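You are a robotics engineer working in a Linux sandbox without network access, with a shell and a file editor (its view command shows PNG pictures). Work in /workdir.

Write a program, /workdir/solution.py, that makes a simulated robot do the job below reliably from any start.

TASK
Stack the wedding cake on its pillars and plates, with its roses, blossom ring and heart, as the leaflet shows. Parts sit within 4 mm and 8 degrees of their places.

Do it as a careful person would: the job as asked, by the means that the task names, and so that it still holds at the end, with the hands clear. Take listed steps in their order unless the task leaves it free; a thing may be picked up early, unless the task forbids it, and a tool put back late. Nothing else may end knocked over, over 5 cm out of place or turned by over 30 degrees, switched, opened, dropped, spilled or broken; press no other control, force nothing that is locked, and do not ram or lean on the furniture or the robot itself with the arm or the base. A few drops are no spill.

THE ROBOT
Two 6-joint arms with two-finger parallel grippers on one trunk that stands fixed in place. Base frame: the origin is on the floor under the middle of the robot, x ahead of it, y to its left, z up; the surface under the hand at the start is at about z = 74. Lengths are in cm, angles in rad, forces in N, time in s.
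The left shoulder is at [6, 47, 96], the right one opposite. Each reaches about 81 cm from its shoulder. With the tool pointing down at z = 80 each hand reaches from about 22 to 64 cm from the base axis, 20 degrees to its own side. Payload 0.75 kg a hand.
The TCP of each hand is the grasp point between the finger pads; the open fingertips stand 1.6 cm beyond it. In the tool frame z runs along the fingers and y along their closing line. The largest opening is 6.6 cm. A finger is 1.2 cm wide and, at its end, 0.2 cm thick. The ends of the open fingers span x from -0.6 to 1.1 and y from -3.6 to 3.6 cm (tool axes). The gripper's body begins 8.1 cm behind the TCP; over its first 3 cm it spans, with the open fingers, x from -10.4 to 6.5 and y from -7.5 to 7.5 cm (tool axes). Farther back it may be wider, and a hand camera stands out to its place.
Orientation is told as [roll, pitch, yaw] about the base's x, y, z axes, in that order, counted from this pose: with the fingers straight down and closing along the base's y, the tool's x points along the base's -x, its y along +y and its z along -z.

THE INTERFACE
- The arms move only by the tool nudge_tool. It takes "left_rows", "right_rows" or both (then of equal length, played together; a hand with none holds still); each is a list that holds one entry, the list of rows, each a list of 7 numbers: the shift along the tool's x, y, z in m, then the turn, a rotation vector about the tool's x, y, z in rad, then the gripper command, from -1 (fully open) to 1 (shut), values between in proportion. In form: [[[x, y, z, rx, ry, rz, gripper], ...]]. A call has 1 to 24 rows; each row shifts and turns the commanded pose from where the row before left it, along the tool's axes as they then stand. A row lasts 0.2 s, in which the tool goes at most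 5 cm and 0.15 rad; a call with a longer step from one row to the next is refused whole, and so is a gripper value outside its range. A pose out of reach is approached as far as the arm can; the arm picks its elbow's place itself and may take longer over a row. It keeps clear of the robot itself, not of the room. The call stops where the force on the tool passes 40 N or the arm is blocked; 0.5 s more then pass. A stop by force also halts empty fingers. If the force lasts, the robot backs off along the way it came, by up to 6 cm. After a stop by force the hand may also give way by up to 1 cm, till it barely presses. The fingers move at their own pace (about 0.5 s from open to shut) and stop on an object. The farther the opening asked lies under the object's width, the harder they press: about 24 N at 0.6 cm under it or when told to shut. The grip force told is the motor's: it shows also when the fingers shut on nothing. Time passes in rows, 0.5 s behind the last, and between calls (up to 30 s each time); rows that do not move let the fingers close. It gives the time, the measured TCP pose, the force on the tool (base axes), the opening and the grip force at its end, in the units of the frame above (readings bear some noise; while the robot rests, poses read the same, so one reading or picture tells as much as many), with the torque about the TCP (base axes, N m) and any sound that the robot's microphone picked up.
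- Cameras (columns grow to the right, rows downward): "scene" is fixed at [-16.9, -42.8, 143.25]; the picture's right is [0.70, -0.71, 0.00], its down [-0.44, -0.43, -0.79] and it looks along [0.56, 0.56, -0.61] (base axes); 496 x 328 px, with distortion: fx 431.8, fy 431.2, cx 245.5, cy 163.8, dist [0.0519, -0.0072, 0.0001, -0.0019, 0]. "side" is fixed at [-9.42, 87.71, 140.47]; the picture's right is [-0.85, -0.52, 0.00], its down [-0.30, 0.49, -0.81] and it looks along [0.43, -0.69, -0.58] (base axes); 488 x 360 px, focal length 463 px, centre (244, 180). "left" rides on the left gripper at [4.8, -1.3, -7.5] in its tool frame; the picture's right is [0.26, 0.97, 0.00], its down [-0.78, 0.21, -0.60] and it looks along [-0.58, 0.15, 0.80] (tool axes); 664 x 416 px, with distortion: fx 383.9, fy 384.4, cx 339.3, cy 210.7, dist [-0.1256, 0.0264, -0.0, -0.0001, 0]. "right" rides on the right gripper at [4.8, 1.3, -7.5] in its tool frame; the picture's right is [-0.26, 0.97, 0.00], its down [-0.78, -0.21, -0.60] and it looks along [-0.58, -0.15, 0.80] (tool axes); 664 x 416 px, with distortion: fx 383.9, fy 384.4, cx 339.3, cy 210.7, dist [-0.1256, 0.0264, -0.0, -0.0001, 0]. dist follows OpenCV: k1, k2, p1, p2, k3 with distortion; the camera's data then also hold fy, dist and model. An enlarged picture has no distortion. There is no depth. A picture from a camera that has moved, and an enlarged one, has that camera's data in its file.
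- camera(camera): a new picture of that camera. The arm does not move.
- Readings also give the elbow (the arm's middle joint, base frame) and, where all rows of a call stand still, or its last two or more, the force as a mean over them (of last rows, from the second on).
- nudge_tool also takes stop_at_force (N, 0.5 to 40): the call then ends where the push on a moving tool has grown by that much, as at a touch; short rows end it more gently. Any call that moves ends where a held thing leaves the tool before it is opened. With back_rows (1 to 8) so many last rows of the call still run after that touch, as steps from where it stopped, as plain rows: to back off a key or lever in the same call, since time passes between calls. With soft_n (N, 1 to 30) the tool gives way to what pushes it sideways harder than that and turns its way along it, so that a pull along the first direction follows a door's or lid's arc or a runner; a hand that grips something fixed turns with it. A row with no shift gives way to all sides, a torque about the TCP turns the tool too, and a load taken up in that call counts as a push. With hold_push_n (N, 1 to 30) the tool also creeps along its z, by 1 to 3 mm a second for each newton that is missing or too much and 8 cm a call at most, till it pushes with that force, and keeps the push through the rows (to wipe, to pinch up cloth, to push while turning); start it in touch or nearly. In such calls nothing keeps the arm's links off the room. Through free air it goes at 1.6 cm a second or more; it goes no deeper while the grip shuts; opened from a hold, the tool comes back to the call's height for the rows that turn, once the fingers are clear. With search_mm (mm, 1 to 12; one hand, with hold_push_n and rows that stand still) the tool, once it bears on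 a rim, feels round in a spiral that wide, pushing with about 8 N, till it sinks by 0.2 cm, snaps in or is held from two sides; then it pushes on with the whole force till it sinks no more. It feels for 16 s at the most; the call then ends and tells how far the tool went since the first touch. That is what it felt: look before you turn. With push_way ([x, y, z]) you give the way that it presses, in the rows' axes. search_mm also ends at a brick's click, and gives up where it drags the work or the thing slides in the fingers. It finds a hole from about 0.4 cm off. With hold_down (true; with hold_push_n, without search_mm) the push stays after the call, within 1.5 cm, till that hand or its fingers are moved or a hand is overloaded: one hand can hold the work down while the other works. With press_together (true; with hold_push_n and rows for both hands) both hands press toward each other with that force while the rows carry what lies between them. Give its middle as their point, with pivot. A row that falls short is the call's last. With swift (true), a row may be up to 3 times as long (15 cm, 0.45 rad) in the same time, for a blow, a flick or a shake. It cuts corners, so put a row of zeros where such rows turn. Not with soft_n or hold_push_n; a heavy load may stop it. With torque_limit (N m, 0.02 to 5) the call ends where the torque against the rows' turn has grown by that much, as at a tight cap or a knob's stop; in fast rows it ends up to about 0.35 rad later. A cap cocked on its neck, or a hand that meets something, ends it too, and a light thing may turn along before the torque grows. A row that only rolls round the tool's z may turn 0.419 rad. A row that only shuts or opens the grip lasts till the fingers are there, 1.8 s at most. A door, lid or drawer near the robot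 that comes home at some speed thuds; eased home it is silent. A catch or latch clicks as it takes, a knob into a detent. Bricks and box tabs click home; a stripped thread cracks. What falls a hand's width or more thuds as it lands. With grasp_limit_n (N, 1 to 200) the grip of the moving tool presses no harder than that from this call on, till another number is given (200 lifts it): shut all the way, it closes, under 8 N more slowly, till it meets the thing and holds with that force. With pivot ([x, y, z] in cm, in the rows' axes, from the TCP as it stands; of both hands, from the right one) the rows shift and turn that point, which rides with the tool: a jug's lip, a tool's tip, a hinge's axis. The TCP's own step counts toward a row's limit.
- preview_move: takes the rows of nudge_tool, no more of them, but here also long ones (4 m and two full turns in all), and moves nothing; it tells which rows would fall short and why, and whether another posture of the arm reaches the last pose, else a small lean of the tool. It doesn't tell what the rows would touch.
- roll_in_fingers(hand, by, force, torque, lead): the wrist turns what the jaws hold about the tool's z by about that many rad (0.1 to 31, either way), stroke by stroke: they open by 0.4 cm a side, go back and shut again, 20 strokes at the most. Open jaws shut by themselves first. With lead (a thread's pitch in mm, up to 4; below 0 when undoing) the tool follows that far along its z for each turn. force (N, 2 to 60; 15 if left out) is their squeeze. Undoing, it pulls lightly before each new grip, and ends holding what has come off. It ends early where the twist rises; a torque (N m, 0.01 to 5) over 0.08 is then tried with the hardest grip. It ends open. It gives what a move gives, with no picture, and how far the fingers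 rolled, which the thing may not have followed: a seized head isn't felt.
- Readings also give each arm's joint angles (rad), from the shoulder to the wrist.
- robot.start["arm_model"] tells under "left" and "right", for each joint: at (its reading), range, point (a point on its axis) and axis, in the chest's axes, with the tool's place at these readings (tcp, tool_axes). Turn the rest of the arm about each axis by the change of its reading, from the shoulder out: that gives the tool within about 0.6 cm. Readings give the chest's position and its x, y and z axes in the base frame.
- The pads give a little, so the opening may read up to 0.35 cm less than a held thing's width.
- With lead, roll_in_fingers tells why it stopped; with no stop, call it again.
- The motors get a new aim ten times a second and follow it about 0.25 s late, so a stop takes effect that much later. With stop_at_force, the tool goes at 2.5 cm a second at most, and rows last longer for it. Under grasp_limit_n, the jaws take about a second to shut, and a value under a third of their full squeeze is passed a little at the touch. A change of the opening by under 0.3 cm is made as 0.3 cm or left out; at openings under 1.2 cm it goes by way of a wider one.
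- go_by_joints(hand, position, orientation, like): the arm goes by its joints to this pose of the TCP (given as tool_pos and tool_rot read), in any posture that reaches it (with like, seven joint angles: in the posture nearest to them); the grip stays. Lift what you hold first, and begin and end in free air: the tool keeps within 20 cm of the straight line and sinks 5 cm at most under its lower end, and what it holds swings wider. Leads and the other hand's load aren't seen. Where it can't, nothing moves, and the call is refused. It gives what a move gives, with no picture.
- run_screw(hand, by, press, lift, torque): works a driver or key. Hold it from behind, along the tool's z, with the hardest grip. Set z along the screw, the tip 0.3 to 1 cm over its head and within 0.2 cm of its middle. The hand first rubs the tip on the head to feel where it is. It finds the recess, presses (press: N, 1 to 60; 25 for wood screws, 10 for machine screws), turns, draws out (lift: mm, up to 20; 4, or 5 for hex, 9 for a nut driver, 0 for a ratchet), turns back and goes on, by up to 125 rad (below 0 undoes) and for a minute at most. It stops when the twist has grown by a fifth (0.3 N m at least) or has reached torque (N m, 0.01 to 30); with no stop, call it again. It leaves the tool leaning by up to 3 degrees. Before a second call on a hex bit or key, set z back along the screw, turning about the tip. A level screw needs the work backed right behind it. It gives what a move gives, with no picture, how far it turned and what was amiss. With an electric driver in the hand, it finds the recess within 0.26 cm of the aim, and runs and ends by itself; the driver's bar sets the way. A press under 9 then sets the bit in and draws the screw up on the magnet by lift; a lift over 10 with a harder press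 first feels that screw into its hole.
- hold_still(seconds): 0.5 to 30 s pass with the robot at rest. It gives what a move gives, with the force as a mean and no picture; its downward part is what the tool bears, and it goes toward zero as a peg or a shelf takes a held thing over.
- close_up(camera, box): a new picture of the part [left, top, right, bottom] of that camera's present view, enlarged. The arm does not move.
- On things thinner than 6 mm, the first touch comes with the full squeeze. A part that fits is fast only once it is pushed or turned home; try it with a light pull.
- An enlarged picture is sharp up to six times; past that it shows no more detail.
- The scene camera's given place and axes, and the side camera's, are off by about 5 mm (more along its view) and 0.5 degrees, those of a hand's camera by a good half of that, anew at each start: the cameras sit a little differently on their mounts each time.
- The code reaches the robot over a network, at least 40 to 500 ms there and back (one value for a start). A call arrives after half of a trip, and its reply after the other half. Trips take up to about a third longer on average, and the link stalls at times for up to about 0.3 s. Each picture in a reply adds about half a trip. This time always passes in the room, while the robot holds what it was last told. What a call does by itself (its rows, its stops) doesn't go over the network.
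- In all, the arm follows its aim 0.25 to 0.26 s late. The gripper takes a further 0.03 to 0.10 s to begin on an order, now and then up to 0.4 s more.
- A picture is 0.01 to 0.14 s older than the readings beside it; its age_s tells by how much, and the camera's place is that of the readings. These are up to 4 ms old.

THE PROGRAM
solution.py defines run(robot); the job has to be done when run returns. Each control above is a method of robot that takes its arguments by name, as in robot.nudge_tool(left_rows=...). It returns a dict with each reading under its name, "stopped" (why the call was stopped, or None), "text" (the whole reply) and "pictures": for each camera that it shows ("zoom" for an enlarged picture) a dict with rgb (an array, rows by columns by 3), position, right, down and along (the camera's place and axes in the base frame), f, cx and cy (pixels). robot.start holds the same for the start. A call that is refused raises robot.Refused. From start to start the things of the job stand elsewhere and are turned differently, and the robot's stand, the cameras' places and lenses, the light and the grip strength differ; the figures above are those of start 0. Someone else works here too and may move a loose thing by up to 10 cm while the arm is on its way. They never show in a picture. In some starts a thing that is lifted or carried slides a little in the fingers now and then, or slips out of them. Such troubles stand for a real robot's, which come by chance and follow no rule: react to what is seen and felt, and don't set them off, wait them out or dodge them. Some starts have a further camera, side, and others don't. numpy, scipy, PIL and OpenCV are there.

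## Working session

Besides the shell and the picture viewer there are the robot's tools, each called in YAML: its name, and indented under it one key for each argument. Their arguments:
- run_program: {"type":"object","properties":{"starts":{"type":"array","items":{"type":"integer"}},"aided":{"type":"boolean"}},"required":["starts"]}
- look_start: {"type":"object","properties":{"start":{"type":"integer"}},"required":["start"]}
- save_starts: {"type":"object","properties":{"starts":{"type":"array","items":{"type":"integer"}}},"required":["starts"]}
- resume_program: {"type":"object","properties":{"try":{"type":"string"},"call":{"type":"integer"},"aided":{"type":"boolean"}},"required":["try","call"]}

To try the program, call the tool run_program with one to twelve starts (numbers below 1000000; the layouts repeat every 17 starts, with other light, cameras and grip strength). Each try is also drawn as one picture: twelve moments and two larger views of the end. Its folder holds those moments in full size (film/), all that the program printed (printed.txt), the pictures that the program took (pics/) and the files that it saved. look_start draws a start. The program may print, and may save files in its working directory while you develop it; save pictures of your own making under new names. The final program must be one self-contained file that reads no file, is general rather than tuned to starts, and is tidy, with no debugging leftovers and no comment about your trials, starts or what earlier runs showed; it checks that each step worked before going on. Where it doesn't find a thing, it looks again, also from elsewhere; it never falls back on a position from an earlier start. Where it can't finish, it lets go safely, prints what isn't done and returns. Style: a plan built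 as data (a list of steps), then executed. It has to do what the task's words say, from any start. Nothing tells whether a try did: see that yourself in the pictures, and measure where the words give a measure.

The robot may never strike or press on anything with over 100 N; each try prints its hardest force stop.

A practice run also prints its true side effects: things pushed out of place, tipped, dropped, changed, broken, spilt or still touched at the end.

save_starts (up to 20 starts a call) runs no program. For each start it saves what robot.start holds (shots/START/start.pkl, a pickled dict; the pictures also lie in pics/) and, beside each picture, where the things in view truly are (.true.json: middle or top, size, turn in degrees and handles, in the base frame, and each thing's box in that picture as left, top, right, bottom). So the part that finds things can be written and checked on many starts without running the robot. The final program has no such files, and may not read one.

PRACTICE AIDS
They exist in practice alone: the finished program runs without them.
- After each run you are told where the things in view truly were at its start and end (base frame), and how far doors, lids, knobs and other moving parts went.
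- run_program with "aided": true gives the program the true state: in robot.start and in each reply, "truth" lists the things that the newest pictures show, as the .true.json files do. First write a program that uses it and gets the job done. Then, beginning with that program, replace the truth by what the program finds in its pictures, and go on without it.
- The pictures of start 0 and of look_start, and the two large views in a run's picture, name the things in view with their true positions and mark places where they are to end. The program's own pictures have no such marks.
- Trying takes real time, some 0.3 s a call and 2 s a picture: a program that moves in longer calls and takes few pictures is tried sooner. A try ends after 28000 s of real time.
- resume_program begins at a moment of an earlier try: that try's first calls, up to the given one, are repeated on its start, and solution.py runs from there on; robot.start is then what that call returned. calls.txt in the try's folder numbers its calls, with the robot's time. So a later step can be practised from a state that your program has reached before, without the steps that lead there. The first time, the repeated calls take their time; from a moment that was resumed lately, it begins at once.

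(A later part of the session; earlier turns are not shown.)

```bash
cd /workdir && cat src/j_job.py src/k_run.py
```

```text
# ---------------------------------------------------------------- the job

GRIP_FORCE = {"pink": 8, "red": 8, "ring": 10, "heart": 15, "long": 15, "short": 15, **dict.fromkeys(LARGE, 200)}
SETBACKS = 14
AIMS = (0.0, 0.0, 0.13, -0.13)  # along the watching hand's line of sight, where the cameras are least sure


def nearest_turn(seat, pose, order):
    """The seat, turned about its axis toward the pose in steps that look the same (any turn, for a round part)."""
    yaw = yaw_of(inverse(seat) @ pose)
    return seat @ standing((0, 0, 0), yaw if order == AROUND else yaw - wrapped(yaw, 2 * np.pi / order))


class Job(Bench):
    """Carries out the steps of the plan."""

    @property
    def failures(self):
        """What a step may end in: a trouble, a refused call, or a fit or a pose that cannot be worked out."""
        return Trouble, self.robot.Refused, ValueError

    def support(self, step):
        return next(thing for thing in self.stacked() if thing.kind == step.support)

    def seat(self, step, spot, near=None):
        """A part's pose when it is in place, turned like a pose near it; a plate's lies over the pillars as they stand."""
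        support = self.support(step)
        seat = standing(carry(support.pose, [*step.spots[spot], step.height]), yaw_of(support.pose))
        tops = [carry(thing.pose, HEIGHT[thing.kind] * UP) for thing in self.things
                if thing.seat and thing.kind in ("long", "short") and thing.seat[0].support == step.support]
        if step.kind in ("large", "small") and len(tops) == 4:
            seat[:2, 3] = np.mean(tops, 0)[:2]
        if step.kind == "heart":
            seat = standing(seat[:3, 3], np.pi / 2 + wrapped(yaw_of(self.cake.pose), np.pi / 2))
        return seat if near is None else nearest_turn(seat, near, step.order)

    def measure(self, views, parts=(), slide=0.0):
        """Fits these parts and what is stacked to the views; the bottom tier is the anchor."""
        loose = [thing for thing in self.stacked()[1:] if thing.kind in PLAIN_EDGES and thing not in parts]
        for thing in loose:
            thing.expect(spread([0.07, 0.07, 0.03], [0.008, 0.008, 0.02]), self.seat(*thing.seat, thing.pose))
        fit(views, [self.cake, *loose, *parts], self.things, [*loose, *parts], slide=slide)

    def watch(self, handling, step):
        """The other hand's picture of the seat."""
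        watcher, seat = handling.arm.other, self.seat(step, handling.spot)
        return self.look(watcher, carry(seat, step.depth * UP), 3.0 + SHAPES[step.kind].radius)

    def observe(self, handling, step, earlier=()):
        """Measures the held part over its seat with both cameras. Returns the views and the part's seat."""
        arm, part = handling.arm, handling.part
        arm.other.loosen(0.0)
        views = [*earlier, self.watch(handling, step), self.look(arm)]
        usual, before = part.score, part.pose
        self.measure(views, [part.expect(spread(0.1, 0.04))], slide=0.0 if earlier else 0.3)
        if part.score < 0.75 * usual:
            fitted, score, part.pose, views = part.pose, part.score, before, views[-2:]
            self.regain(views, part)
            much_better = part.score > max(0.58, 1.5 * score) and part.seen > 5
            if not (much_better or part.score > 0.85 * usual and part.seen > 9):
                part.pose, part.score = fitted, score
        return views, self.seat(step, handling.spot, arm.tool() @ part.pose)

    def regain(self, views, part):
        """Finds how a part lies in the fingers, where it may have slid or swung."""
        loosely, start = spread([0.3, 0.12, 0.3], [0.04, 0.12, 0.05]), part.pose
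        self.measure(views, [part.expect(loosely)], slide=0.8)
        swings = [frame(PAD, about(1, angle)) @ frame(-PAD) @ start for angle in (0.2, -0.2, 0.45, -0.45)]
        fit_from([part.pose, *swings], views, part, self.things, loosely, slide=0.8)
        if part.kind in LARGE:
            turn_to_fit(views, part, self.things, 7)
        self.measure(views, [part.expect(loosely)], slide=0.3)

    def vantages(self, arm, step, seat):
        """Up to two tool poses from which the other hand sees the held part over its seat; the better one comes last."""
        watcher, hover = arm.other, shifted(seat, (step.depth + 0.5) * UP) @ inverse(arm.held.pose)
        entry = carry(seat, (step.depth + 0.25) * UP)
        points = entry + ring_at(PEGS[step.support] @ seat[:2, :2].T if step.kind in ("large", "small") else circle(0.3, 3), 0.0)
        bodies = [(thing.shape, thing.pose) for thing in self.things if not thing.holder]
        bodies += [*arm_bodies(arm.hand, hover, arm.opening), (arm.held.shape, shifted(seat, (step.depth + HOVER) * UP))]
        screens = Room(bodies)
        room = Room(bodies + [body for shift in ([0, 0, 2.5], [0, 0, -step.depth - 0.5], -STAND_OFF * hover[:3, 2])
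                              for body in arm_bodies(arm.hand, shifted(hover, shift), arm.opening + 1.6)])
        distances = np.array([14, 18, 24]) + (3 if step.kind in LARGE else 0)
        tools = gazes(watcher, entry - (step.depth > 2) * UP, distances, (6, 15, 27, 42), aims=(0.25, 0.5))
        tools = tools[sight_lines(watcher, tools, entry[None] + (HOVER + 1.0) * UP).any((1, 2))]
        known = np.eye(3) / 80 ** 2 + 0.3 * insight(sight_lines(arm, hover[None], points))[0]
        main, learnt = best_gaze(watcher, room, screens, tools, points, known)
        if main is None:
            return []
        if step.kind == "top":
            points = points + (HOVER - 0.4) * UP
            tools = gazes(watcher, points[0], (13, 16, 20), (-33, -25), aims=(0.25, 0.5))
        else:
            sights = unit(carry(np.r_[[main], tools], watcher.calibration.mount()[None, :3, 3])[:, 0] - entry)
            tools = tools[sights[1:] @ sights[0] < 0.9]
        second, _ = best_gaze(watcher, room, screens, tools, points, known + learnt)
        return [main] if second is None else [second, main]

    def hover_pose(self, handling, step):
        """The easiest of the tool poses that hold the part, as it lies in the fingers, over its seat."""
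        arm, order = handling.arm, step.order
        seat = self.seat(step, handling.spot, arm.tool() @ arm.held.pose)
        tools = seat @ standing((0, 0, 0), np.arange(order) * 2 * np.pi / order) @ inverse(arm.held.pose)
        room = self.room(arm, alone=True, without=[arm.held])
        costs = working_costs(arm, room, tools, arm.opening + 0.9, step.depth + HOVER, np.zeros(order))
        if not np.isfinite(costs).any():
            nearly = shifted(tools, 0.35 * UP)
            costs = working_costs(arm, room, nearly, arm.opening + 0.6, step.depth + HOVER - 0.35, np.zeros(order), care=0.6)
        if not np.isfinite(costs).any():
            raise Trouble(f"the {arm.hand} arm cannot bring the part to its place")
        hovers = shifted(tools, (step.depth + HOVER) * UP)
        efforts = abs(np.nan_to_num(arm.calibration.joints(hovers)) - arm.q).max(1)
        return hovers[(costs + 0.1 * efforts + 0.6 * efforts.clip(0, 0.3)).argmin()]

    def pick(self, handling):
        """Looks at the part from close by, takes it and lifts it."""
        arm, part = handling.arm, handling.part
        back = frame([0, 0, -STAND_OFF])
        self.open_to(arm, min(handling.width + 1.6, WIDE_OPEN))
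        self.travel(arm, arm.calibration.joints(part.pose @ handling.grasp @ back))
        believed, view = part.place, self.look(arm)
        arm.slack.info = Slack().info
        fit([view], [part], self.things, [part.expect(spread([0.5, 0.5, 0.05], [0.01, 0.01, 0.06]))], slide=0.8)
        if not shows([view], part, self.things) and all(np.linalg.norm(believed - place) > 0.7 for place in self.searched):
            raise Lost(part, believed)
        if handling.gap < 1.6:
            arm.set_opening(handling.width + handling.gap)
        tool = part.pose @ handling.grasp
        spare = self.room(arm, without=[part], alone=True).clearance(arm.hand, tool[None], arm.opening)[0]
        tool = shifted(tool, np.clip(-spare, 0, 0.9 if part.kind == "heart" else 0.3) * UP)
        arm.settle(tool @ frame([0, 0, -2.0]), PAD, tool[:3, 2], tolerance=0.12)
        arm.glide(tool, step=0.4)
        arm.set_opening(0, GRIP_FORCE[part.kind])
        if abs(arm.opening - handling.width) > 0.55 or arm.opening < 0.25:
            arm.set_opening(handling.width + handling.gap)
            arm.glide(tool @ back)
            raise Lost(part, believed)
        part.origin, part.pose = part.pose, inverse(arm.tool()) @ part.pose
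        part.pose[1, 3] = inverse(handling.grasp)[1, 3]
        part.holder, arm.held = arm.hand, part
        arm.glide(shifted(arm.tool(), 3.0 * UP), step=0.5)

    def bring(self, handling, step):
        """Carries the held part over its seat and finds how it lies in the fingers. Returns the views of it."""
        arm, watcher, views, sought = handling.arm, handling.arm.other, [], False
        for _ in range(6):
            hover = self.hover_pose(handling, step)
            handling.aim = shifted(hover, -(step.depth + HOVER) * UP)
            if views and apart(arm.tool(), hover) < 3.0:
                return views
            views, vantages = [], self.vantages(arm, step, self.seat(step, handling.spot, hover @ arm.held.pose))
            if not vantages:
                arm.shunned.append(handling.aim)
                continue
            self.travel(arm, arm.calibration.joints(hover))
            for tool in vantages:
                if apart(watcher.tool(), tool) > 1.5:
                    self.travel(watcher, watcher.calibration.joints(tool))
                views.append(self.watch(handling, step))
            views.append(self.look(arm))
            self.regain(views, handling.part)
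            if not (sought or self.stack_shows()):
                self.find_stack(watcher)
                views, sought = [], True
        raise Trouble(f"a part for {step.name} cannot be held still where the other hand sees it")

    def line_up(self, handling, step, views, aim):
        """Holds the part upright just over its seat, as both cameras see it. Tells whether that came about."""
        arm, part = handling.arm, handling.part
        seat = self.seat(step, handling.spot, arm.tool() @ part.pose)
        offset = aim * unit((seat[:3, 3] - views[-2].eye) * [1, 1, 0]) + (step.depth + 0.55) * UP
        for attempt in range(5):
            arm.settle(shifted(seat, offset) @ inverse(part.pose), part.place, -UP)
            views, seat = self.observe(handling, step, views[:1])
            miss = twist_between(shifted(seat, offset), arm.tool() @ part.pose)
            if np.linalg.norm(miss[:2]) < 0.1 + 0.02 * attempt and np.linalg.norm(miss[3:]) < 0.04 + 0.008 * attempt:
                return True
        return False

    def lower(self, handling, step):
        """Lowers the part straight into its seat, and lifts it again if it meets a rim. Tells whether it went in."""
        arm, part = handling.arm, handling.part
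        seat = self.seat(step, handling.spot)
        for height in [step.depth - 0.8] * (step.depth > 1.5) + [0.05, -0.15]:
            arm.glide(shifted(arm.tool(), (seat[2, 3] + height - carry(arm.tool(), part.place)[2]) * UP), step=0.25)
            _, seat = self.observe(handling, step)
            miss = twist_between(seat, arm.tool() @ part.pose)
            if miss[2] > step.depth - 0.3 or np.linalg.norm(miss[:2]) > 0.6 or np.linalg.norm(miss[3:]) > 0.17:
                arm.glide(shifted(arm.tool(), (step.depth + HOVER - miss[2]) * UP), step=0.4)
                return False
            if miss[2] < 0.3:
                break
        return True

    def let_go(self, arm):
        """Opens the fingers as far as there is room for, and draws them back."""
        part, tool = arm.held, arm.tool()
        roomy = self.room(arm).clearance(arm.hand, tool[None], arm.opening + 1.8)[0] > 0.3
        part.pose, part.holder, arm.held = tool @ part.pose, None, None
        arm.set_opening(arm.opening + (1.8 if roomy else 1.0))
        arm.glide(tool @ frame([0, 0, -STAND_OFF]), step=0.5)

    def sits(self, step, spot, part):
        miss = twist_between(part.pose, self.seat(step, spot, part.pose))
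        return np.linalg.norm(miss[:3]) < 0.36 and np.linalg.norm(miss[3:]) < 0.125

    def check(self, step, spot, part, views):
        """Marks a part as stacked if the views show it in its seat."""
        guesses = [self.seat(step, spot, part.pose), part.pose]
        self.measure(views, [part.expect(spread(0.15, 0.05))], slide=0.3)
        fit_from(guesses, views, part, self.things, spread(0.1, 0.05))
        if not (shows(views, part, self.things) and self.sits(step, spot, part)):
            raise Lost(part, part.place)
        part.seat = step, spot

    def place(self, handling, step):
        """Brings the held part into its seat and lets go. Returns both hands' views of it."""
        for aim in AIMS:
            if self.line_up(handling, step, self.bring(handling, step), aim) and self.lower(handling, step):
                self.let_go(handling.arm)
                handling.arm.other.loosen(0.0)
                return [self.watch(handling, step), self.look(handling.arm)]
        raise Trouble(f"a part of {step.name} would not go into its seat")

    def free_spots(self, step):
        return [spot for spot in range(len(step.spots)) if all(thing.seat != (step, spot) for thing in self.things)]

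    def free_seats(self, step):
        return {spot: self.seat(step, spot) for spot in self.free_spots(step)}

    def choose(self, step):
        """How the next part of a step is taken, and by which rule it is set in; one that lies on the cake goes first."""
        parts = [thing for thing in self.things if thing.kind == step.kind and not thing.seat]
        on_cake = [part for part in parts if part.middle[2] > TABLE + ICING["bottom"]]
        if not parts:
            raise Trouble(f"a part for {step.name} was not found")
        ways = [(step, self.free_seats(step)), (step, {})]
        if step.kind == "heart" and not on_cake:  # once it stands in its socket, it can be turned
            ways.insert(1, (replace(step, any_turn=True), self.free_seats(step)))
        for care, (way, seats) in itertools.product((1.0, 0.5), ways):
            handling = choose_handling(self, way, on_cake or parts, seats, care)
            if handling:
                return handling, way
        raise Trouble(f"no hand can take a part for {step.name}")

    def advance(self, step):
        """Brings one more part of this step to its place, or nearer to it. A tool pose that fails is shunned."""
        handling, way = self.choose(step)
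        try:
            self.open_to(handling.arm.other, WIDE_OPEN)
            self.pick(handling)
            if handling.spot is not None:
                return self.check(step, handling.spot, handling.part, self.place(handling, way))
        except Trouble:
            handling.arm.shunned.append(handling.aim)
            raise
        self.set_down(handling.arm)

    def set_down(self, arm):
        """Lays the held part on a free spot, or back where it was; it then has to be found again."""
        part = arm.held
        step = next(step for step in PLAN if step.kind == part.kind and self.free_spots(step))
        onward = onward_test(self, replace(step, any_turn=step.kind == "heart"), self.free_seats(step).values())
        tool = parking(self, arm, onward)
        if tool is None:
            tool = tips_clear(arm, shifted(part.origin, 0.2 * UP) @ inverse(part.pose))
        self.travel(arm, arm.calibration.joints(shifted(tool, 4 * UP)))
        arm.settle(shifted(tool, 1.5 * UP), PAD, -UP, tolerance=0.2)
        arm.glide(tool, step=0.3)
        self.let_go(arm)
        raise Lost(part, part.place)

    def look_on_cake(self, step):
        """Looks for a missing part of this step in the free seats, then askew on them and beside them."""
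        support, height = self.support(step), step.height if step.kind in LARGE else ICING[step.support]
        spots = carry(support.pose, ring_at(np.vstack([MIDDLE, circle(support.shape.radius / 2, 6)]), height))
        self.beware()
        views = [view for arm in self.arms.values()
                 for view in self.scan(arm, spots + 1.5 * UP, 3, distances=(18, 24), elevations=(25, 45, 65))]
        self.unknown = []
        self.measure(views, slide=0.5)
        spins = standing((0, 0, 0), np.arange(8 if step.kind == "heart" else 1) * np.pi / 8)
        part, guesses, cocked = Thing(step.kind, frame()), [], turns([8] if step.kind in LARGE else [20, 38], 8)
        for spot, seat in self.free_seats(step).items():
            fit_from(seat @ spins, views, part, self.things, spread(0.1, 0.05))
            if step.kind in LARGE:
                turn_to_fit(views, part, self.things, 7)
                self.measure(views, [part.expect(spread(0.15, 0.05))], slide=0.3)
            if shows(views, part, self.things) and self.sits(step, spot, part):
                part.seat = step, spot
                return self.things.append(part)
            guesses += [part.pose, *shifted(seat, 0.6 * step.depth * UP) @ frame(np.zeros(3), np.array(cocked))]
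        fits = []
        for guess in guesses + edge_proposals(views[::3], self.things, step.kind, spots, 12):
            part = Thing(step.kind, guess).expect(spread(0.3, 0.15))
            fit(views, [part], self.things, [part], steady=True)
            if step.kind in LARGE:
                turn_to_fit(views, part, self.things, 7)
            if shows(views, part, self.things):
                fits.append(part)
        if fits:
            self.things.append(max(fits, key=lambda part: part.score))

    def free_hands(self):
        for arm in self.arms.values():
            self.back_out(arm)
        for arm in self.arms.values():
            if arm.held:
                self.set_down(arm)
        self.rest()

    def recover(self, step, trouble):
        """Frees the hands, and looks for what is not where it was believed to be."""
        self.free_hands()
        if isinstance(trouble, Lost):
            self.things.remove(trouble.part)
            self.searched.append(trouble.place)
            if np.linalg.norm((trouble.place - self.cake.place)[:2]) < 11:
                self.look_on_cake(step)
            if self.missing():
                self.look_around(trouble.place)
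        if self.missing() or not isinstance(trouble, Lost):
            self.look_everywhere()
            if step.kind in self.missing():
                self.look_on_cake(step)
            self.look_afar()

    def execute(self, plan):
        """Does the steps in their order, each till all its parts are seen to be in place."""
        goes, trouble = 0, Trouble("not all parts were found") if self.missing() else None
        for step in plan:
            while self.free_spots(step):
                goes += 1
                if goes > len(self.stacked()) + SETBACKS:
                    raise trouble or Trouble(f"a part of {step.name} does not sit as it should")
                try:
                    if trouble:
                        self.recover(step, trouble)
                        trouble = None
                    if self.free_spots(step):
                        self.advance(step)
                except self.failures as error:
                    trouble = error

    def withdraw(self):
        """Puts down what a hand still holds, and takes the hands away."""
        for _ in range(3):
            with suppress(*self.failures):
                return self.free_hands()
        with suppress(*self.failures):
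            self.rest()


def run(robot):
    job = Job(robot)
    try:
        job.survey()
        job.execute(PLAN)
    except job.failures as trouble:
        print(f"Stopped, as {trouble}. Not done:", ", ".join(step.name for step in PLAN if job.free_spots(step)))
    job.withdraw()
```

```bash
cd /workdir && cat src/h_bench.py src/f_arm.py
```

```text
# ---------------------------------------------------------------- the robot and what it knows

LOW_THINGS = blocks((18, 90, -70, 90, TABLE, TABLE + 9.5))
QUARTERS = {  # where each is sought, from the bottom tier
    "left tray": [(-26, 2), (26, 56)], "right tray": [(-26, -56), (26, -2)], "leaflet": [(7, -46), (40, 46)]}


def bounds(points):
    return points.min(0), points.max(0)


def box_around(points):
    """The corners of the room over the table in which parts near these points are sought."""
    low, high = bounds(points)
    return np.array([max(low[0] - 3, 18.5), low[1] - 3, TABLE + 0.2]), np.array([*high[:2] + 3, TABLE + 7.2])


class Bench:
    """Both arms, the things that have been found, and the ways to look at them."""

    def __init__(self, robot):
        self.robot = robot
        self.arms = {hand: Arm(robot, hand) for hand in HANDS}
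        for hand, arm in self.arms.items():
            arm.other = self.arms[OTHER[hand]]
        self.searched = []
        self.forget_all()

    def forget_all(self):
        for hand, arm in self.arms.items():
            arm.calibration = Calibration(hand, arm.calibration.given_mount)
        self.things, self.cake, self.edge, self.doubt = [], None, None, (0.12, 0.003)
        self.unknown = [(LOW_THINGS, frame())]

    @property
    def centre(self):
        """The middle between the trays, or the bottom tier's as long as they have not been found."""
        trays = [thing.place for thing in self.things if thing.kind in TRAYS]
        return np.mean(trays, 0) if len(trays) == 2 else self.cake.place

    def stacked(self):
        return [self.cake] + [thing for thing in self.things if thing.seat]

    def room(self, arm, without=(), alone=False, seen=False):
        """What this arm has to keep clear of; alone leaves out the other arm, seen what has not been looked at."""
        other = arm.other
        bodies = [(thing.shape, thing.pose) for thing in self.things if not thing.holder and thing not in without]
        if not alone:
            bodies += arm_bodies(other.hand, other.tool(), other.opening)
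            bodies += [(other.held.shape, other.tool() @ other.held.pose)] if other.held else []
        return Room(bodies if seen else bodies + self.unknown)

    def route(self, arm, goal, margins):
        """A clear way to these joint readings; the other arm makes way if it has to and is free."""
        other, room = arm.other, self.room(arm)
        gaps = [space.clearance(arm.hand, arm.calibration.tool(goal)[None], arm.opening, arm.held)[0]
                for space in (room, self.room(arm, alone=True))]
        free = gaps[0] > min(gaps[1] - 0.01, 0.8 if other.held else 1.5)
        path = find_route(arm, room, arm.q, goal, margins) if free else None
        if path is None and not other.held and abs(other.q - REST).max() > 0.1:
            self.travel(other, REST)
            path = find_route(arm, self.room(arm), arm.q, goal)
        if path is None:
            raise Trouble(f"the {arm.hand} arm has no clear way")
        return path

    def travel(self, arm, goal):
        """Goes to these joint readings. Where the robot balks, the arm goes back a little and takes a wider way."""
        for margins in MARGINS:
            start, path = arm.q, self.route(arm, goal, margins)
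            arm.slack = Slack(*self.doubt)
            with suppress(Balked):
                return arm.follow(paced(path, 1.3 if arm.held else 2.2), learn=0.4)
            reached = np.linalg.norm(path - arm.q, axis=1).argmin()
            arm.follow(paced(np.vstack([start, path[:reached]])[:-11:-1], 1.3))
        raise Trouble(f"the robot does not let its {arm.hand} arm pass")

    def open_to(self, arm, opening):
        """Sets an empty hand's opening, where there is room for that."""
        if abs(arm.opening - opening) > 0.3:
            if opening > arm.opening and self.room(arm).clearance(arm.hand, arm.tool()[None], opening)[0] < 0.8:
                self.travel(arm, REST)
            arm.set_opening(opening)

    def edge_away(self, arm, ways, length):
        """Shifts the tool as far as it reaches, up to this length, along that one of the ways which has most room."""
        tool = arm.tool()
        paths = frame(tool[:3, 3] + unit(ways)[:, None] * np.arange(0.5, length, 0.5)[:, None], tool[:3, :3])
        spare = self.room(arm, seen=True).clearance(arm.hand, paths, arm.opening, arm.held)
        reached = np.isfinite(awkwardness(arm.calibration.joints(paths), care=0.3)).cumprod(1)
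        best = (reached * (spare + 1)).sum(1).argmax()
        if reached[best].any():
            arm.glide(paths[best, reached[best].sum() - 1])

    def back_out(self, arm):
        """Lifts a held part that may stand in something, and frees a hand that has no clear way to its rest."""
        tool, room = arm.tool(), self.room(arm, alone=True, seen=True)
        if arm.held and room.gaps(carry(tool @ arm.held.pose, arm.held.shape.skin)).min() < 1.0:
            self.edge_away(arm, UP[None], 4)
        if find_route(arm, self.room(arm, alone=True), arm.q, REST) is None:
            back, outward = -tool[:3, 2], unit((tool[:3, 3] - SHOULDER[arm.hand]) * [1, 1, 0])
            self.edge_away(arm, np.array([UP, back, UP + back, UP + outward, UP - outward, 2 * UP - [1, 0, 0]]), 8.5)

    def rest(self):
        """Takes both arms out of the way, the one that is nearer its own side first."""
        for arm in sorted(self.arms.values(), key=lambda arm: abs(arm.tool()[1, 3] - SHOULDER[arm.hand][1])):
            self.travel(arm, REST)
            if not arm.held:
                self.open_to(arm, WIDE_OPEN)

    def look(self, arm, centre=None, radius=None):
        """A picture from this hand, enlarged around the centre if one is given."""
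        whole = [0, 0, *arm.lens["rgb"].shape[1::-1]]
        reply = self.robot.close_up(camera=arm.hand, box=whole if centre is None else arm.frame_around(centre, radius))
        picture = reply["pictures"]["zoom"]
        balance = white_balance(picture["rgb"]) if arm.balance is None else arm.balance
        return View(arm.hand, picture, {hand: each.posture() for hand, each in self.arms.items()}, balance)

    def look_from(self, arm, tool):
        self.travel(arm, arm.calibration.joints(tool))
        return self.look(arm)

    def find_cake(self):
        """Finds roughly where the bottom tier is, and returns the view that shows it."""
        for hand, x, y in (("left", 27, 12), ("right", 27, -2), ("left", 23, 26), ("left", 34, 8), ("right", 25, -20)):
            view = self.look_from(self.arms[hand], frame([x, y, 105], tool_turn(0, 0.05)))
            found = spot_cake(view)
            if found:
                self.cake = Thing("bottom", found[0]).expect(spread([3, 3, 0.01], [0.001, 0.001, 0.1]))
                self.things.append(self.cake)
                behind = shifted(standing(self.cake.place), [11, 0, 0])
                self.unknown += [(SHAPES["leaflet"], shifted(behind, [0, y, 0])) for y in (-18, 10)]
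                return view
        raise Trouble("the bottom tier was not found")

    def confirm_cake(self, view):
        """Takes an earlier picture of the bottom tier again, to see that it still stands there."""
        arm = self.arms[view.hand]
        self.travel(arm, view.postures[view.hand].q)
        view.refresh()
        then, now = spot_cake(view), spot_cake(self.look(arm))
        if not (then and now) or np.linalg.norm((then[0] - now[0])[:3, 3]) > 0.6:
            raise Trouble("the bottom tier has been moved")

    def calibrate(self, arm, count=5):
        """Looks at the bottom tier from the postures that tell most about this arm's errors."""
        room, top = self.room(arm, alone=True), self.cake.place + 6.5 * UP
        tools = thinned(gazes(arm, top, (22, 27, 32), (42, 58, 75), aims=(0.35, 0.5)), 400)
        marks = sight_lines(arm, tools, carry(self.cake.pose, CAKE_MARKS)).any(-1).sum(1)
        usable = (marks > 6) & (room.clearance(arm.hand, tools, arm.opening) > 2.2)
        tools, marks = tools[usable], marks[usable]
        postures = arm.calibration.joints(tools)
        slopes = np.array([np.c_[sum(arm.calibration.sensitivity(q)), np.eye(6)[:, [0, 1, 5]]] for q in postures])
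        infos = np.swapaxes(slopes, 1, 2) @ Slack().info @ slopes
        known, sightings = np.diag(np.r_[Calibration.SPREAD, 3, 3, 0.1] ** -2.0), []
        merits = 0.3 * marks - awkwardness(postures)
        for _ in range(min(2 * count, len(tools))):
            best = (merits + np.linalg.slogdet(known + infos)[1] - 0.25 * abs(postures - arm.q).max(1)).argmax()
            merits[best] = -np.inf
            view = self.look_from(arm, tools[best])
            found = spot_cake(view)
            if found and np.linalg.norm(found[0][:3, 3] - self.cake.place) < 9:
                arm.balance = view.balance if arm.balance is None else arm.balance
                known, sightings = known + infos[best], sightings + [(view, *found[1:])]
            if len(sightings) == count:
                break
        if len(sightings) < 3:
            raise Trouble(f"the {arm.hand} hand's camera does not find the bottom tier")
        views = [view for view, *_ in sightings]
        calibrate_on_marks(sightings, self.cake)
        fit(views, [self.cake], loose=[] if self.cake.seen else [self.cake], calibrate=True, slide=0.9,
            reach=(0.4, 0.3, 0.2))
        return views

    def scan(self, arm, points, count, earlier=(), distances=(24, 30), elevations=(55, 75)):
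        """Pictures that, with the earlier ones, show these points from several sides."""
        aims = points[np.linspace(0, len(points) - 1, min(len(points), 9)).astype(int)]
        tools = np.vstack([gazes(arm, aim, distances, elevations, headings=10, aims=(0.3, 0.5)) for aim in aims])
        tools = thinned(tools, 900)
        room, screens = self.room(arm, alone=True), self.room(arm, alone=True, seen=True)
        known, views = np.tile(np.eye(3) / 60 ** 2, (len(points), 1, 1)), []
        for view in earlier:
            shown = view.inside(*view.project(points)) & ~view.hidden(points, self.things)
            known += insight(unit(points - view.eye) / 30 * shown[:, None])
        for _ in range(count if len(tools) else 0):
            tool, learnt = best_gaze(arm, room, screens, tools, points, known)
            if tool is not None:
                views.append(self.look_from(arm, tool))
                known, tools = known + learnt, tools[np.linalg.norm(tools - tool, axis=(1, 2)) > 3]
        return views

    def ground(self, hand):
        """Points over the part of the table where this arm's parts may be."""
        x, y = (grid.ravel() for grid in np.meshgrid(np.arange(-17, 21, 3.3), np.arange(0, 50, 3.3)))
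        points = self.centre + np.c_[x, SIDE[hand] * y, np.full(len(x), 2.0)]
        beside = np.linalg.norm((points - self.cake.place)[:, :2], axis=1) > 12
        return points[beside & (points[:, 0] > 19.5) & ((x < 14) | (y > 16))]

    def table_box(self):
        return box_around(self.centre + [[-40, -53, 0], [21, 55, 0]])

    def find_furniture(self, views, kinds):
        """Finds the trays or the leaflet, each on its side of the cake."""
        for kind in kinds:
            low, high = self.cake.place + np.c_[QUARTERS[kind], [0.2, 1.2]]
            found = proposals(Volume(views, low, high, 0.4, [self.cake]), kind, floor_under([]), 3)
            thing = Thing(kind, frame())
            if found:
                fit_from([pose for _, pose in found], views, thing, self.things, spread([1, 1, 0.01], [0.001, 0.001, 0.06]),
                         reach=(0.8, 0.5, 0.3))
            if thing.score < 0.15:
                raise Trouble(f"the {kind} was not found")
            self.things.append(thing.expect(thing.info))

    def missing(self):
        kinds = list(PARTS)
        for thing in self.things:
            if thing.kind in kinds:
                kinds.remove(thing.kind)
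        return kinds

    def nearest_arm(self, place):
        return min(self.arms.values(), key=lambda arm: np.linalg.norm(place - SHOULDER[arm.hand]))

    def gather(self, views, box, grounds):
        """Finds the missing parts in the views, and adds closer views and ones from elsewhere as long as it has to."""
        for least in (0.78, 0.7, 0.55):
            found, doubtful = find_parts(views, self.things, self.missing(), box, least)
            self.things += found
            if not self.missing() or least < 0.6:
                return
            for thing in doubtful:
                points = thing.middle + ring_at(circle(1.2, 4), 1.2)
                views += self.scan(self.nearest_arm(thing.place), points, 3, distances=(17, 21))
            for hand, points in grounds.items() if len(doubtful) < len(self.missing()) or least < 0.75 else ():
                views += self.scan(self.arms[hand], points, 3, views, distances=(20, 26))

    def landmarks(self):
        """The things with edges that are plain enough to set the views right by."""
        return [thing for thing in self.things if thing.kind not in ("leaflet", "pink", "red", "heart") and not thing.holder]

    def map_table(self):
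        """Calibrates the arms and finds everything on the table."""
        first, views = self.find_cake(), []
        for hand, arm in self.arms.items():
            views += self.calibrate(arm)
            views += self.scan(arm, self.ground(hand), 8)
        self.confirm_cake(first)
        self.find_furniture(views, (*TRAYS, "leaflet"))
        fit(views, self.landmarks(), self.things, self.landmarks(), reach=(0.8, 0.5, 0.3, 0.2, 0.12), calibrate=True)
        self.unknown = self.unknown[:1]
        self.gather(views, self.table_box(), {hand: self.ground(hand) for hand in HANDS})
        for thing in self.landmarks():
            if thing.kind in PARTS:
                resting(thing, floor_under(self.things))
        fit(views, self.landmarks(), self.things, self.landmarks(), reach=(0.25, 0.15, 0.1), calibrate=True)
        self.unknown, self.edge, self.doubt = [], table_edge(views, self.things), (0.25, 0.007)

    def survey(self):
        """Maps the table, from the beginning again if that goes wrong."""
        for _ in range(2):
            try:
                return self.map_table()
            except Trouble:
                self.rest()
                self.forget_all()
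        self.map_table()

    def beware(self, radius=9):
        """Allows for things that are not known: low ones all over the table, and ones on the stack or this near it."""
        top = max(thing.place[2] + HEIGHT[thing.kind] for thing in self.stacked()) + 5
        column = Shape([lathe([(radius, TABLE), (radius, top)], "dark", self.cake.place[:2], step=100)])
        self.unknown = [(LOW_THINGS, frame()), (column, frame())]

    def stack_shows(self):
        """Whether the last fit found the stack where it is believed to be."""
        scores, seen = np.array([(thing.score, thing.seen) for thing in self.stacked() if thing.kind in PLAIN_EDGES]).T
        return scores @ seen > 0.42 * seen.sum()

    def find_stack(self, arm):
        """Finds the bottom tier where it has been moved to, with what is stacked on it."""
        x, y, _ = self.cake.place
        for each in self.arms.values():
            self.back_out(each)
        self.rest()
        self.beware(19)
        views = self.scan(arm, self.cake.place + ring_at(circle(13, 8), 2.0), 6, distances=(30, 38, 46))
        volume = Volume(views, [x - 24, y - 24, TABLE + 0.2], [x + 24, y + 24, TABLE + 7], 0.4, [])
        found = max(candidates(volume, views, [], "bottom", 2), key=lambda thing: thing.score, default=None)
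        if found is None:
            raise Trouble("the bottom tier was not found")
        fit(views, [found], loose=[found.expect(spread([1, 1, 0.01], [0.001, 0.001, 0.1]), standing(
            [*found.place[:2], TABLE], yaw_of(found.pose)))], reach=(0.5, 0.3, 0.2, 0.12))
        turn = wrapped(yaw_of(found.pose) - yaw_of(self.cake.pose), np.pi / 2)
        move = standing([*found.place[:2], TABLE], yaw_of(self.cake.pose) + turn) @ inverse(self.cake.pose)
        for thing in self.stacked():
            thing.pose = move @ thing.pose
        self.unknown = []

    def recheck(self, views):
        """Sets the views right by the things that they show, and forgets the loose parts that are not there."""
        fit(views, self.landmarks(), self.things, reach=(0.6, 0.35, 0.2, 0.12))
        for part in [thing for thing in self.things if thing.kind in PARTS and not thing.seat]:
            some = views_of(part, views, self.things, 6)
            if sum(view.inside(*view.project(part.middle), 40) for view in some) > 2:
                fit(some, [part], self.things, [resting(part, floor_under(self.things))], steady=True)
                if not shows(some, part, self.things):
                    self.things.remove(part)

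    def search(self, arm, spots, count):
        """Looks for the missing parts around these spots of the table, with so many pictures to begin with."""
        points = np.c_[spots, floor_under(self.things)(spots) + 1.5][spots[:, 0] > 19.5]
        self.beware()
        views = self.scan(arm, points, count) if len(points) else []
        if views:
            self.recheck(views)
            self.gather(views, box_around(points), {arm.hand: points})
        self.unknown = []

    def look_around(self, place):
        spots = place[:2] + np.vstack([circle(radius, count) for radius, count in ((3, 5), (7, 10), (11, 14))])
        self.search(self.nearest_arm(place), spots, 7)

    def look_afar(self):
        """Looks behind the trays and beyond their ends, as far as the arms reach."""
        leaflet = next(thing for thing in self.things if thing.kind == "leaflet")
        x, y = np.mgrid[-17:40:3.3, -2:62:3.3].reshape(2, -1)
        for hand, arm in self.arms.items():
            points = self.centre + np.c_[x, SIDE[hand] * y, np.full(len(x), 2.0)]
            local, (low, high) = carry(inverse(leaflet.pose), points), bounds(leaflet.shape.corners)
            behind = (local[:, 0] > low[0]) & (local[:, 1] > low[1]) & (local[:, 1] < high[1])
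            near = np.linalg.norm(points - SHOULDER[hand], axis=1) < 78
            if self.missing():
                self.search(arm, points[near & ~behind & ((x > 11) | (y > 48)), :2], 10)

    def look_everywhere(self):
        """Finds the trays and all the loose parts anew, and the cake if it has been moved."""
        self.beware()
        grounds = {hand: self.ground(hand) for hand in HANDS}
        views = [view for hand, arm in self.arms.items() for view in self.scan(arm, grounds[hand], 9)]
        self.things = self.stacked() + [thing for thing in self.things if thing.kind == "leaflet"]
        fit(views, self.landmarks(), self.things, reach=(0.5, 0.3, 0.2, 0.12))
        if not self.stack_shows():
            self.find_stack(self.nearest_arm(self.cake.place))
            self.beware()
        self.find_furniture(views, TRAYS)
        fit(views, self.landmarks(), self.things, self.things[-2:], reach=(0.5, 0.3, 0.2, 0.12))
        self.gather(views, self.table_box(), grounds)
        self.unknown = []


# ---------------------------------------------------------------- an arm

class Trouble(Exception):
    """A step did not go as planned."""


class Balked(Trouble):
    """The robot cut a move short, as it does to keep clear of itself."""


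class Lost(Trouble):
    """A part is not where it was believed to be; it was last known at this place."""

    def __init__(self, part, place):
        super().__init__(f"a part ({part.kind}) is not where it should be")
        self.part, self.place = part, place


def white_balance(rgb):
    colours = cv2.blur(rgb, (5, 5)).reshape(-1, 3).astype(float)
    colours = colours[colours.max(1) < 245]
    white = colours[colours.min(1) >= np.percentile(colours.min(1), 92)].mean(0)
    return white.mean() / white


class Arm:
    """Moves an arm by its joint readings, making up for the play that friction leaves in the joints."""

    def __init__(self, robot, hand):
        self.robot, self.hand = robot, hand
        self.lens = robot.start["pictures"][hand]
        self.calibration = Calibration(hand, inverse(read_pose(robot.start, hand)) @ camera_pose(self.lens))
        self.other = self.balance = None
        self.grip, self.held, self.shunned = -1.0, None, []
        self.read(robot.start)
        self.command, self.bias, self.slack = self.q, np.zeros(6), Slack()

    def read(self, reply):
        self.q = joints_for(self.hand, read_pose(reply, self.hand))
        self.opening = reply[self.hand + "_gripper_width"]

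    def tool(self):
        return self.posture().tool()

    def joints(self, tool):
        """The joint readings for a tool pose near the present one."""
        return self.calibration.joints(twisted(tool, -self.slack.twist))

    def posture(self):
        return Posture(self.calibration, self.q, self.opening, self.slack)

    def field_of_view(self):
        """Which directions the camera sees past the fingers, on a grid of slopes from -1 to 1."""
        u, v = np.meshgrid(*[np.linspace(-1, 1, 41)] * 2)
        mount = self.calibration.mount()
        points = carry(mount, 20 * np.c_[u.ravel(), v.ravel(), np.ones(u.size)])
        free = (abs(u) < 0.88) & (abs(v) < 0.55)
        for finger in fingers_of(self.hand, self.opening):
            back = inverse(finger.pose)
            free &= ~finger.shape.hides(carry(back, mount[:3, 3]), carry(back, points), 0.3).reshape(u.shape)
        return free

    def play(self, q):
        """How far each joint's command leads it while it turns backward, and while it turns forward."""
        load = abs(self.calibration.loads(q).sum(1))
        return np.radians([[-0.1, -0.15 - 0.16 * load[1], -0.25, 0, -0.15, 0], [0.1, 0.55, 0.3, 0, 0.1, 0]])

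    def rows_between(self, one, two):
        move = inverse(one) @ two
        turn = Rotation.from_matrix(move[:3, :3]).as_rotvec()
        count = int(max(np.linalg.norm(move[:3, 3]) / 4.8, np.linalg.norm(turn) / 0.145)) + 1
        return [[*(Rotation.from_rotvec(-turn * k / count).apply(move[:3, 3]) / count / 100), *(turn / count), self.grip]
                for k in range(count)]

    def send(self, rows, **options):
        rows = np.array(rows, float).tolist()
        for start in range(0, len(rows), 24):
            reply = self.robot.nudge_tool(**{self.hand + "_rows": [rows[start:start + 24]]}, **options)
            self.read(reply)
            self.other.read(reply)
            short = next((text for name, text in reply.items() if "out of reach" in name), None)
            if reply["stopped"]:
                self.command = self.q
                self.read(self.robot.hold_still(seconds=1.0))
            elif short:
                self.command = self.q + self.bias
            if self.held and self.opening < 0.25:
                self.command = self.q if start + 24 < len(rows) else self.command
                part, self.held = self.held, None
                raise Lost(part, carry(self.tool(), PAD))
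            if reply["stopped"]:
                raise Trouble(f"the {self.hand} arm was stopped ({reply['stopped']})")
            if short:
                raise Balked(f"the {self.hand} arm fell short ({short})")

    def follow(self, path, learn=0.0):
        """Passes through these joint readings, a row each, and learns this share of what it misses at the end."""
        if not np.isfinite(path).all():
            raise Trouble(f"the {self.hand} arm does not reach")
        rows, previous, pose = [], self.q, chain(self.hand, self.command)[0]
        lag = self.command - self.bias - self.q
        for q in path:
            lag = lag + 0.85 * (abs(q - previous) > 0.0006) * (np.where(q < previous, *self.play(q)) - lag)
            previous, before, pose = q, pose, chain(self.hand, q + lag + self.bias)[0]
            rows += self.rows_between(before, pose)
        self.command = previous + lag + self.bias
        self.send(rows + [[0] * 6 + [self.grip]] * 2)
        self.bias = (self.bias + learn * (previous - self.q).clip(-0.02, 0.02)).clip(-0.05, 0.05)

    def loosen(self, distance):
        """Allows for the calibration's error changing over a short move."""
        self.slack = Slack(0.05 + 0.02 * distance, 0.002 + 0.0005 * distance, self.slack.twist)

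    def glide(self, tool, step=0.7, learn=0.0):
        """Goes a short way along a line."""
        start, twist = self.tool(), twist_between(self.tool(), tool)
        distance = np.linalg.norm(twist[:3]) + 5 * np.linalg.norm(twist[3:])
        self.loosen(distance)
        shares = np.linspace(0, 1, int(distance / step) + 2)[1:]
        self.follow([self.joints(twisted(start, share * twist)) for share in shares], learn)

    def settle(self, tool, point, way, tolerance=0.06):
        """Comes to a pose along the way, and again till friction leaves this point of the tool near enough."""
        if apart(self.tool(), tool) > 1.3:
            self.glide(shifted(tool, -0.8 * way), step=0.5)
        self.loosen(0.5)
        for attempt in range(6):
            path = [self.joints(shifted(tool, -back * way)) for back in (0.6, 0.85, 0.6, 0.35, 0.15, 0)]
            self.follow(path, learn=1.5 / (2 + attempt))
            miss = carry(self.tool(), point) - carry(tool, point)
            if np.linalg.norm(miss - 0.7 * (miss @ way) * way) < tolerance + 0.015 * attempt:
                break

    def set_opening(self, opening, force=200):
        self.grip = float(np.clip(1 - 2 * opening / WIDE_OPEN, -1, 1))
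        self.send([[0] * 6 + [self.grip]] * 2, grasp_limit_n=force)

    def frame_around(self, centre, radius):
        """The box of the camera's picture that holds this ball."""
        height, width = self.lens["rgb"].shape[:2]
        local = carry(inverse(self.tool() @ self.calibration.mount()), centre)
        flat = local[:2] / max(local[2], 1.0)
        bend = 1 + self.lens["dist"][0] * (flat @ flat) + self.lens["dist"][1] * (flat @ flat) ** 2
        share = np.clip(2 * radius * self.lens["f"] / max(local[2], 1.0) / height, 0.2, 1)
        half = share * np.array([width, height]) / 2
        middle = np.clip(flat * bend * self.lens["f"] + [self.lens["cx"], self.lens["cy"]], half, [width, height] - half)
        return np.round(np.r_[middle - half, middle + half]).astype(int).tolist()
```

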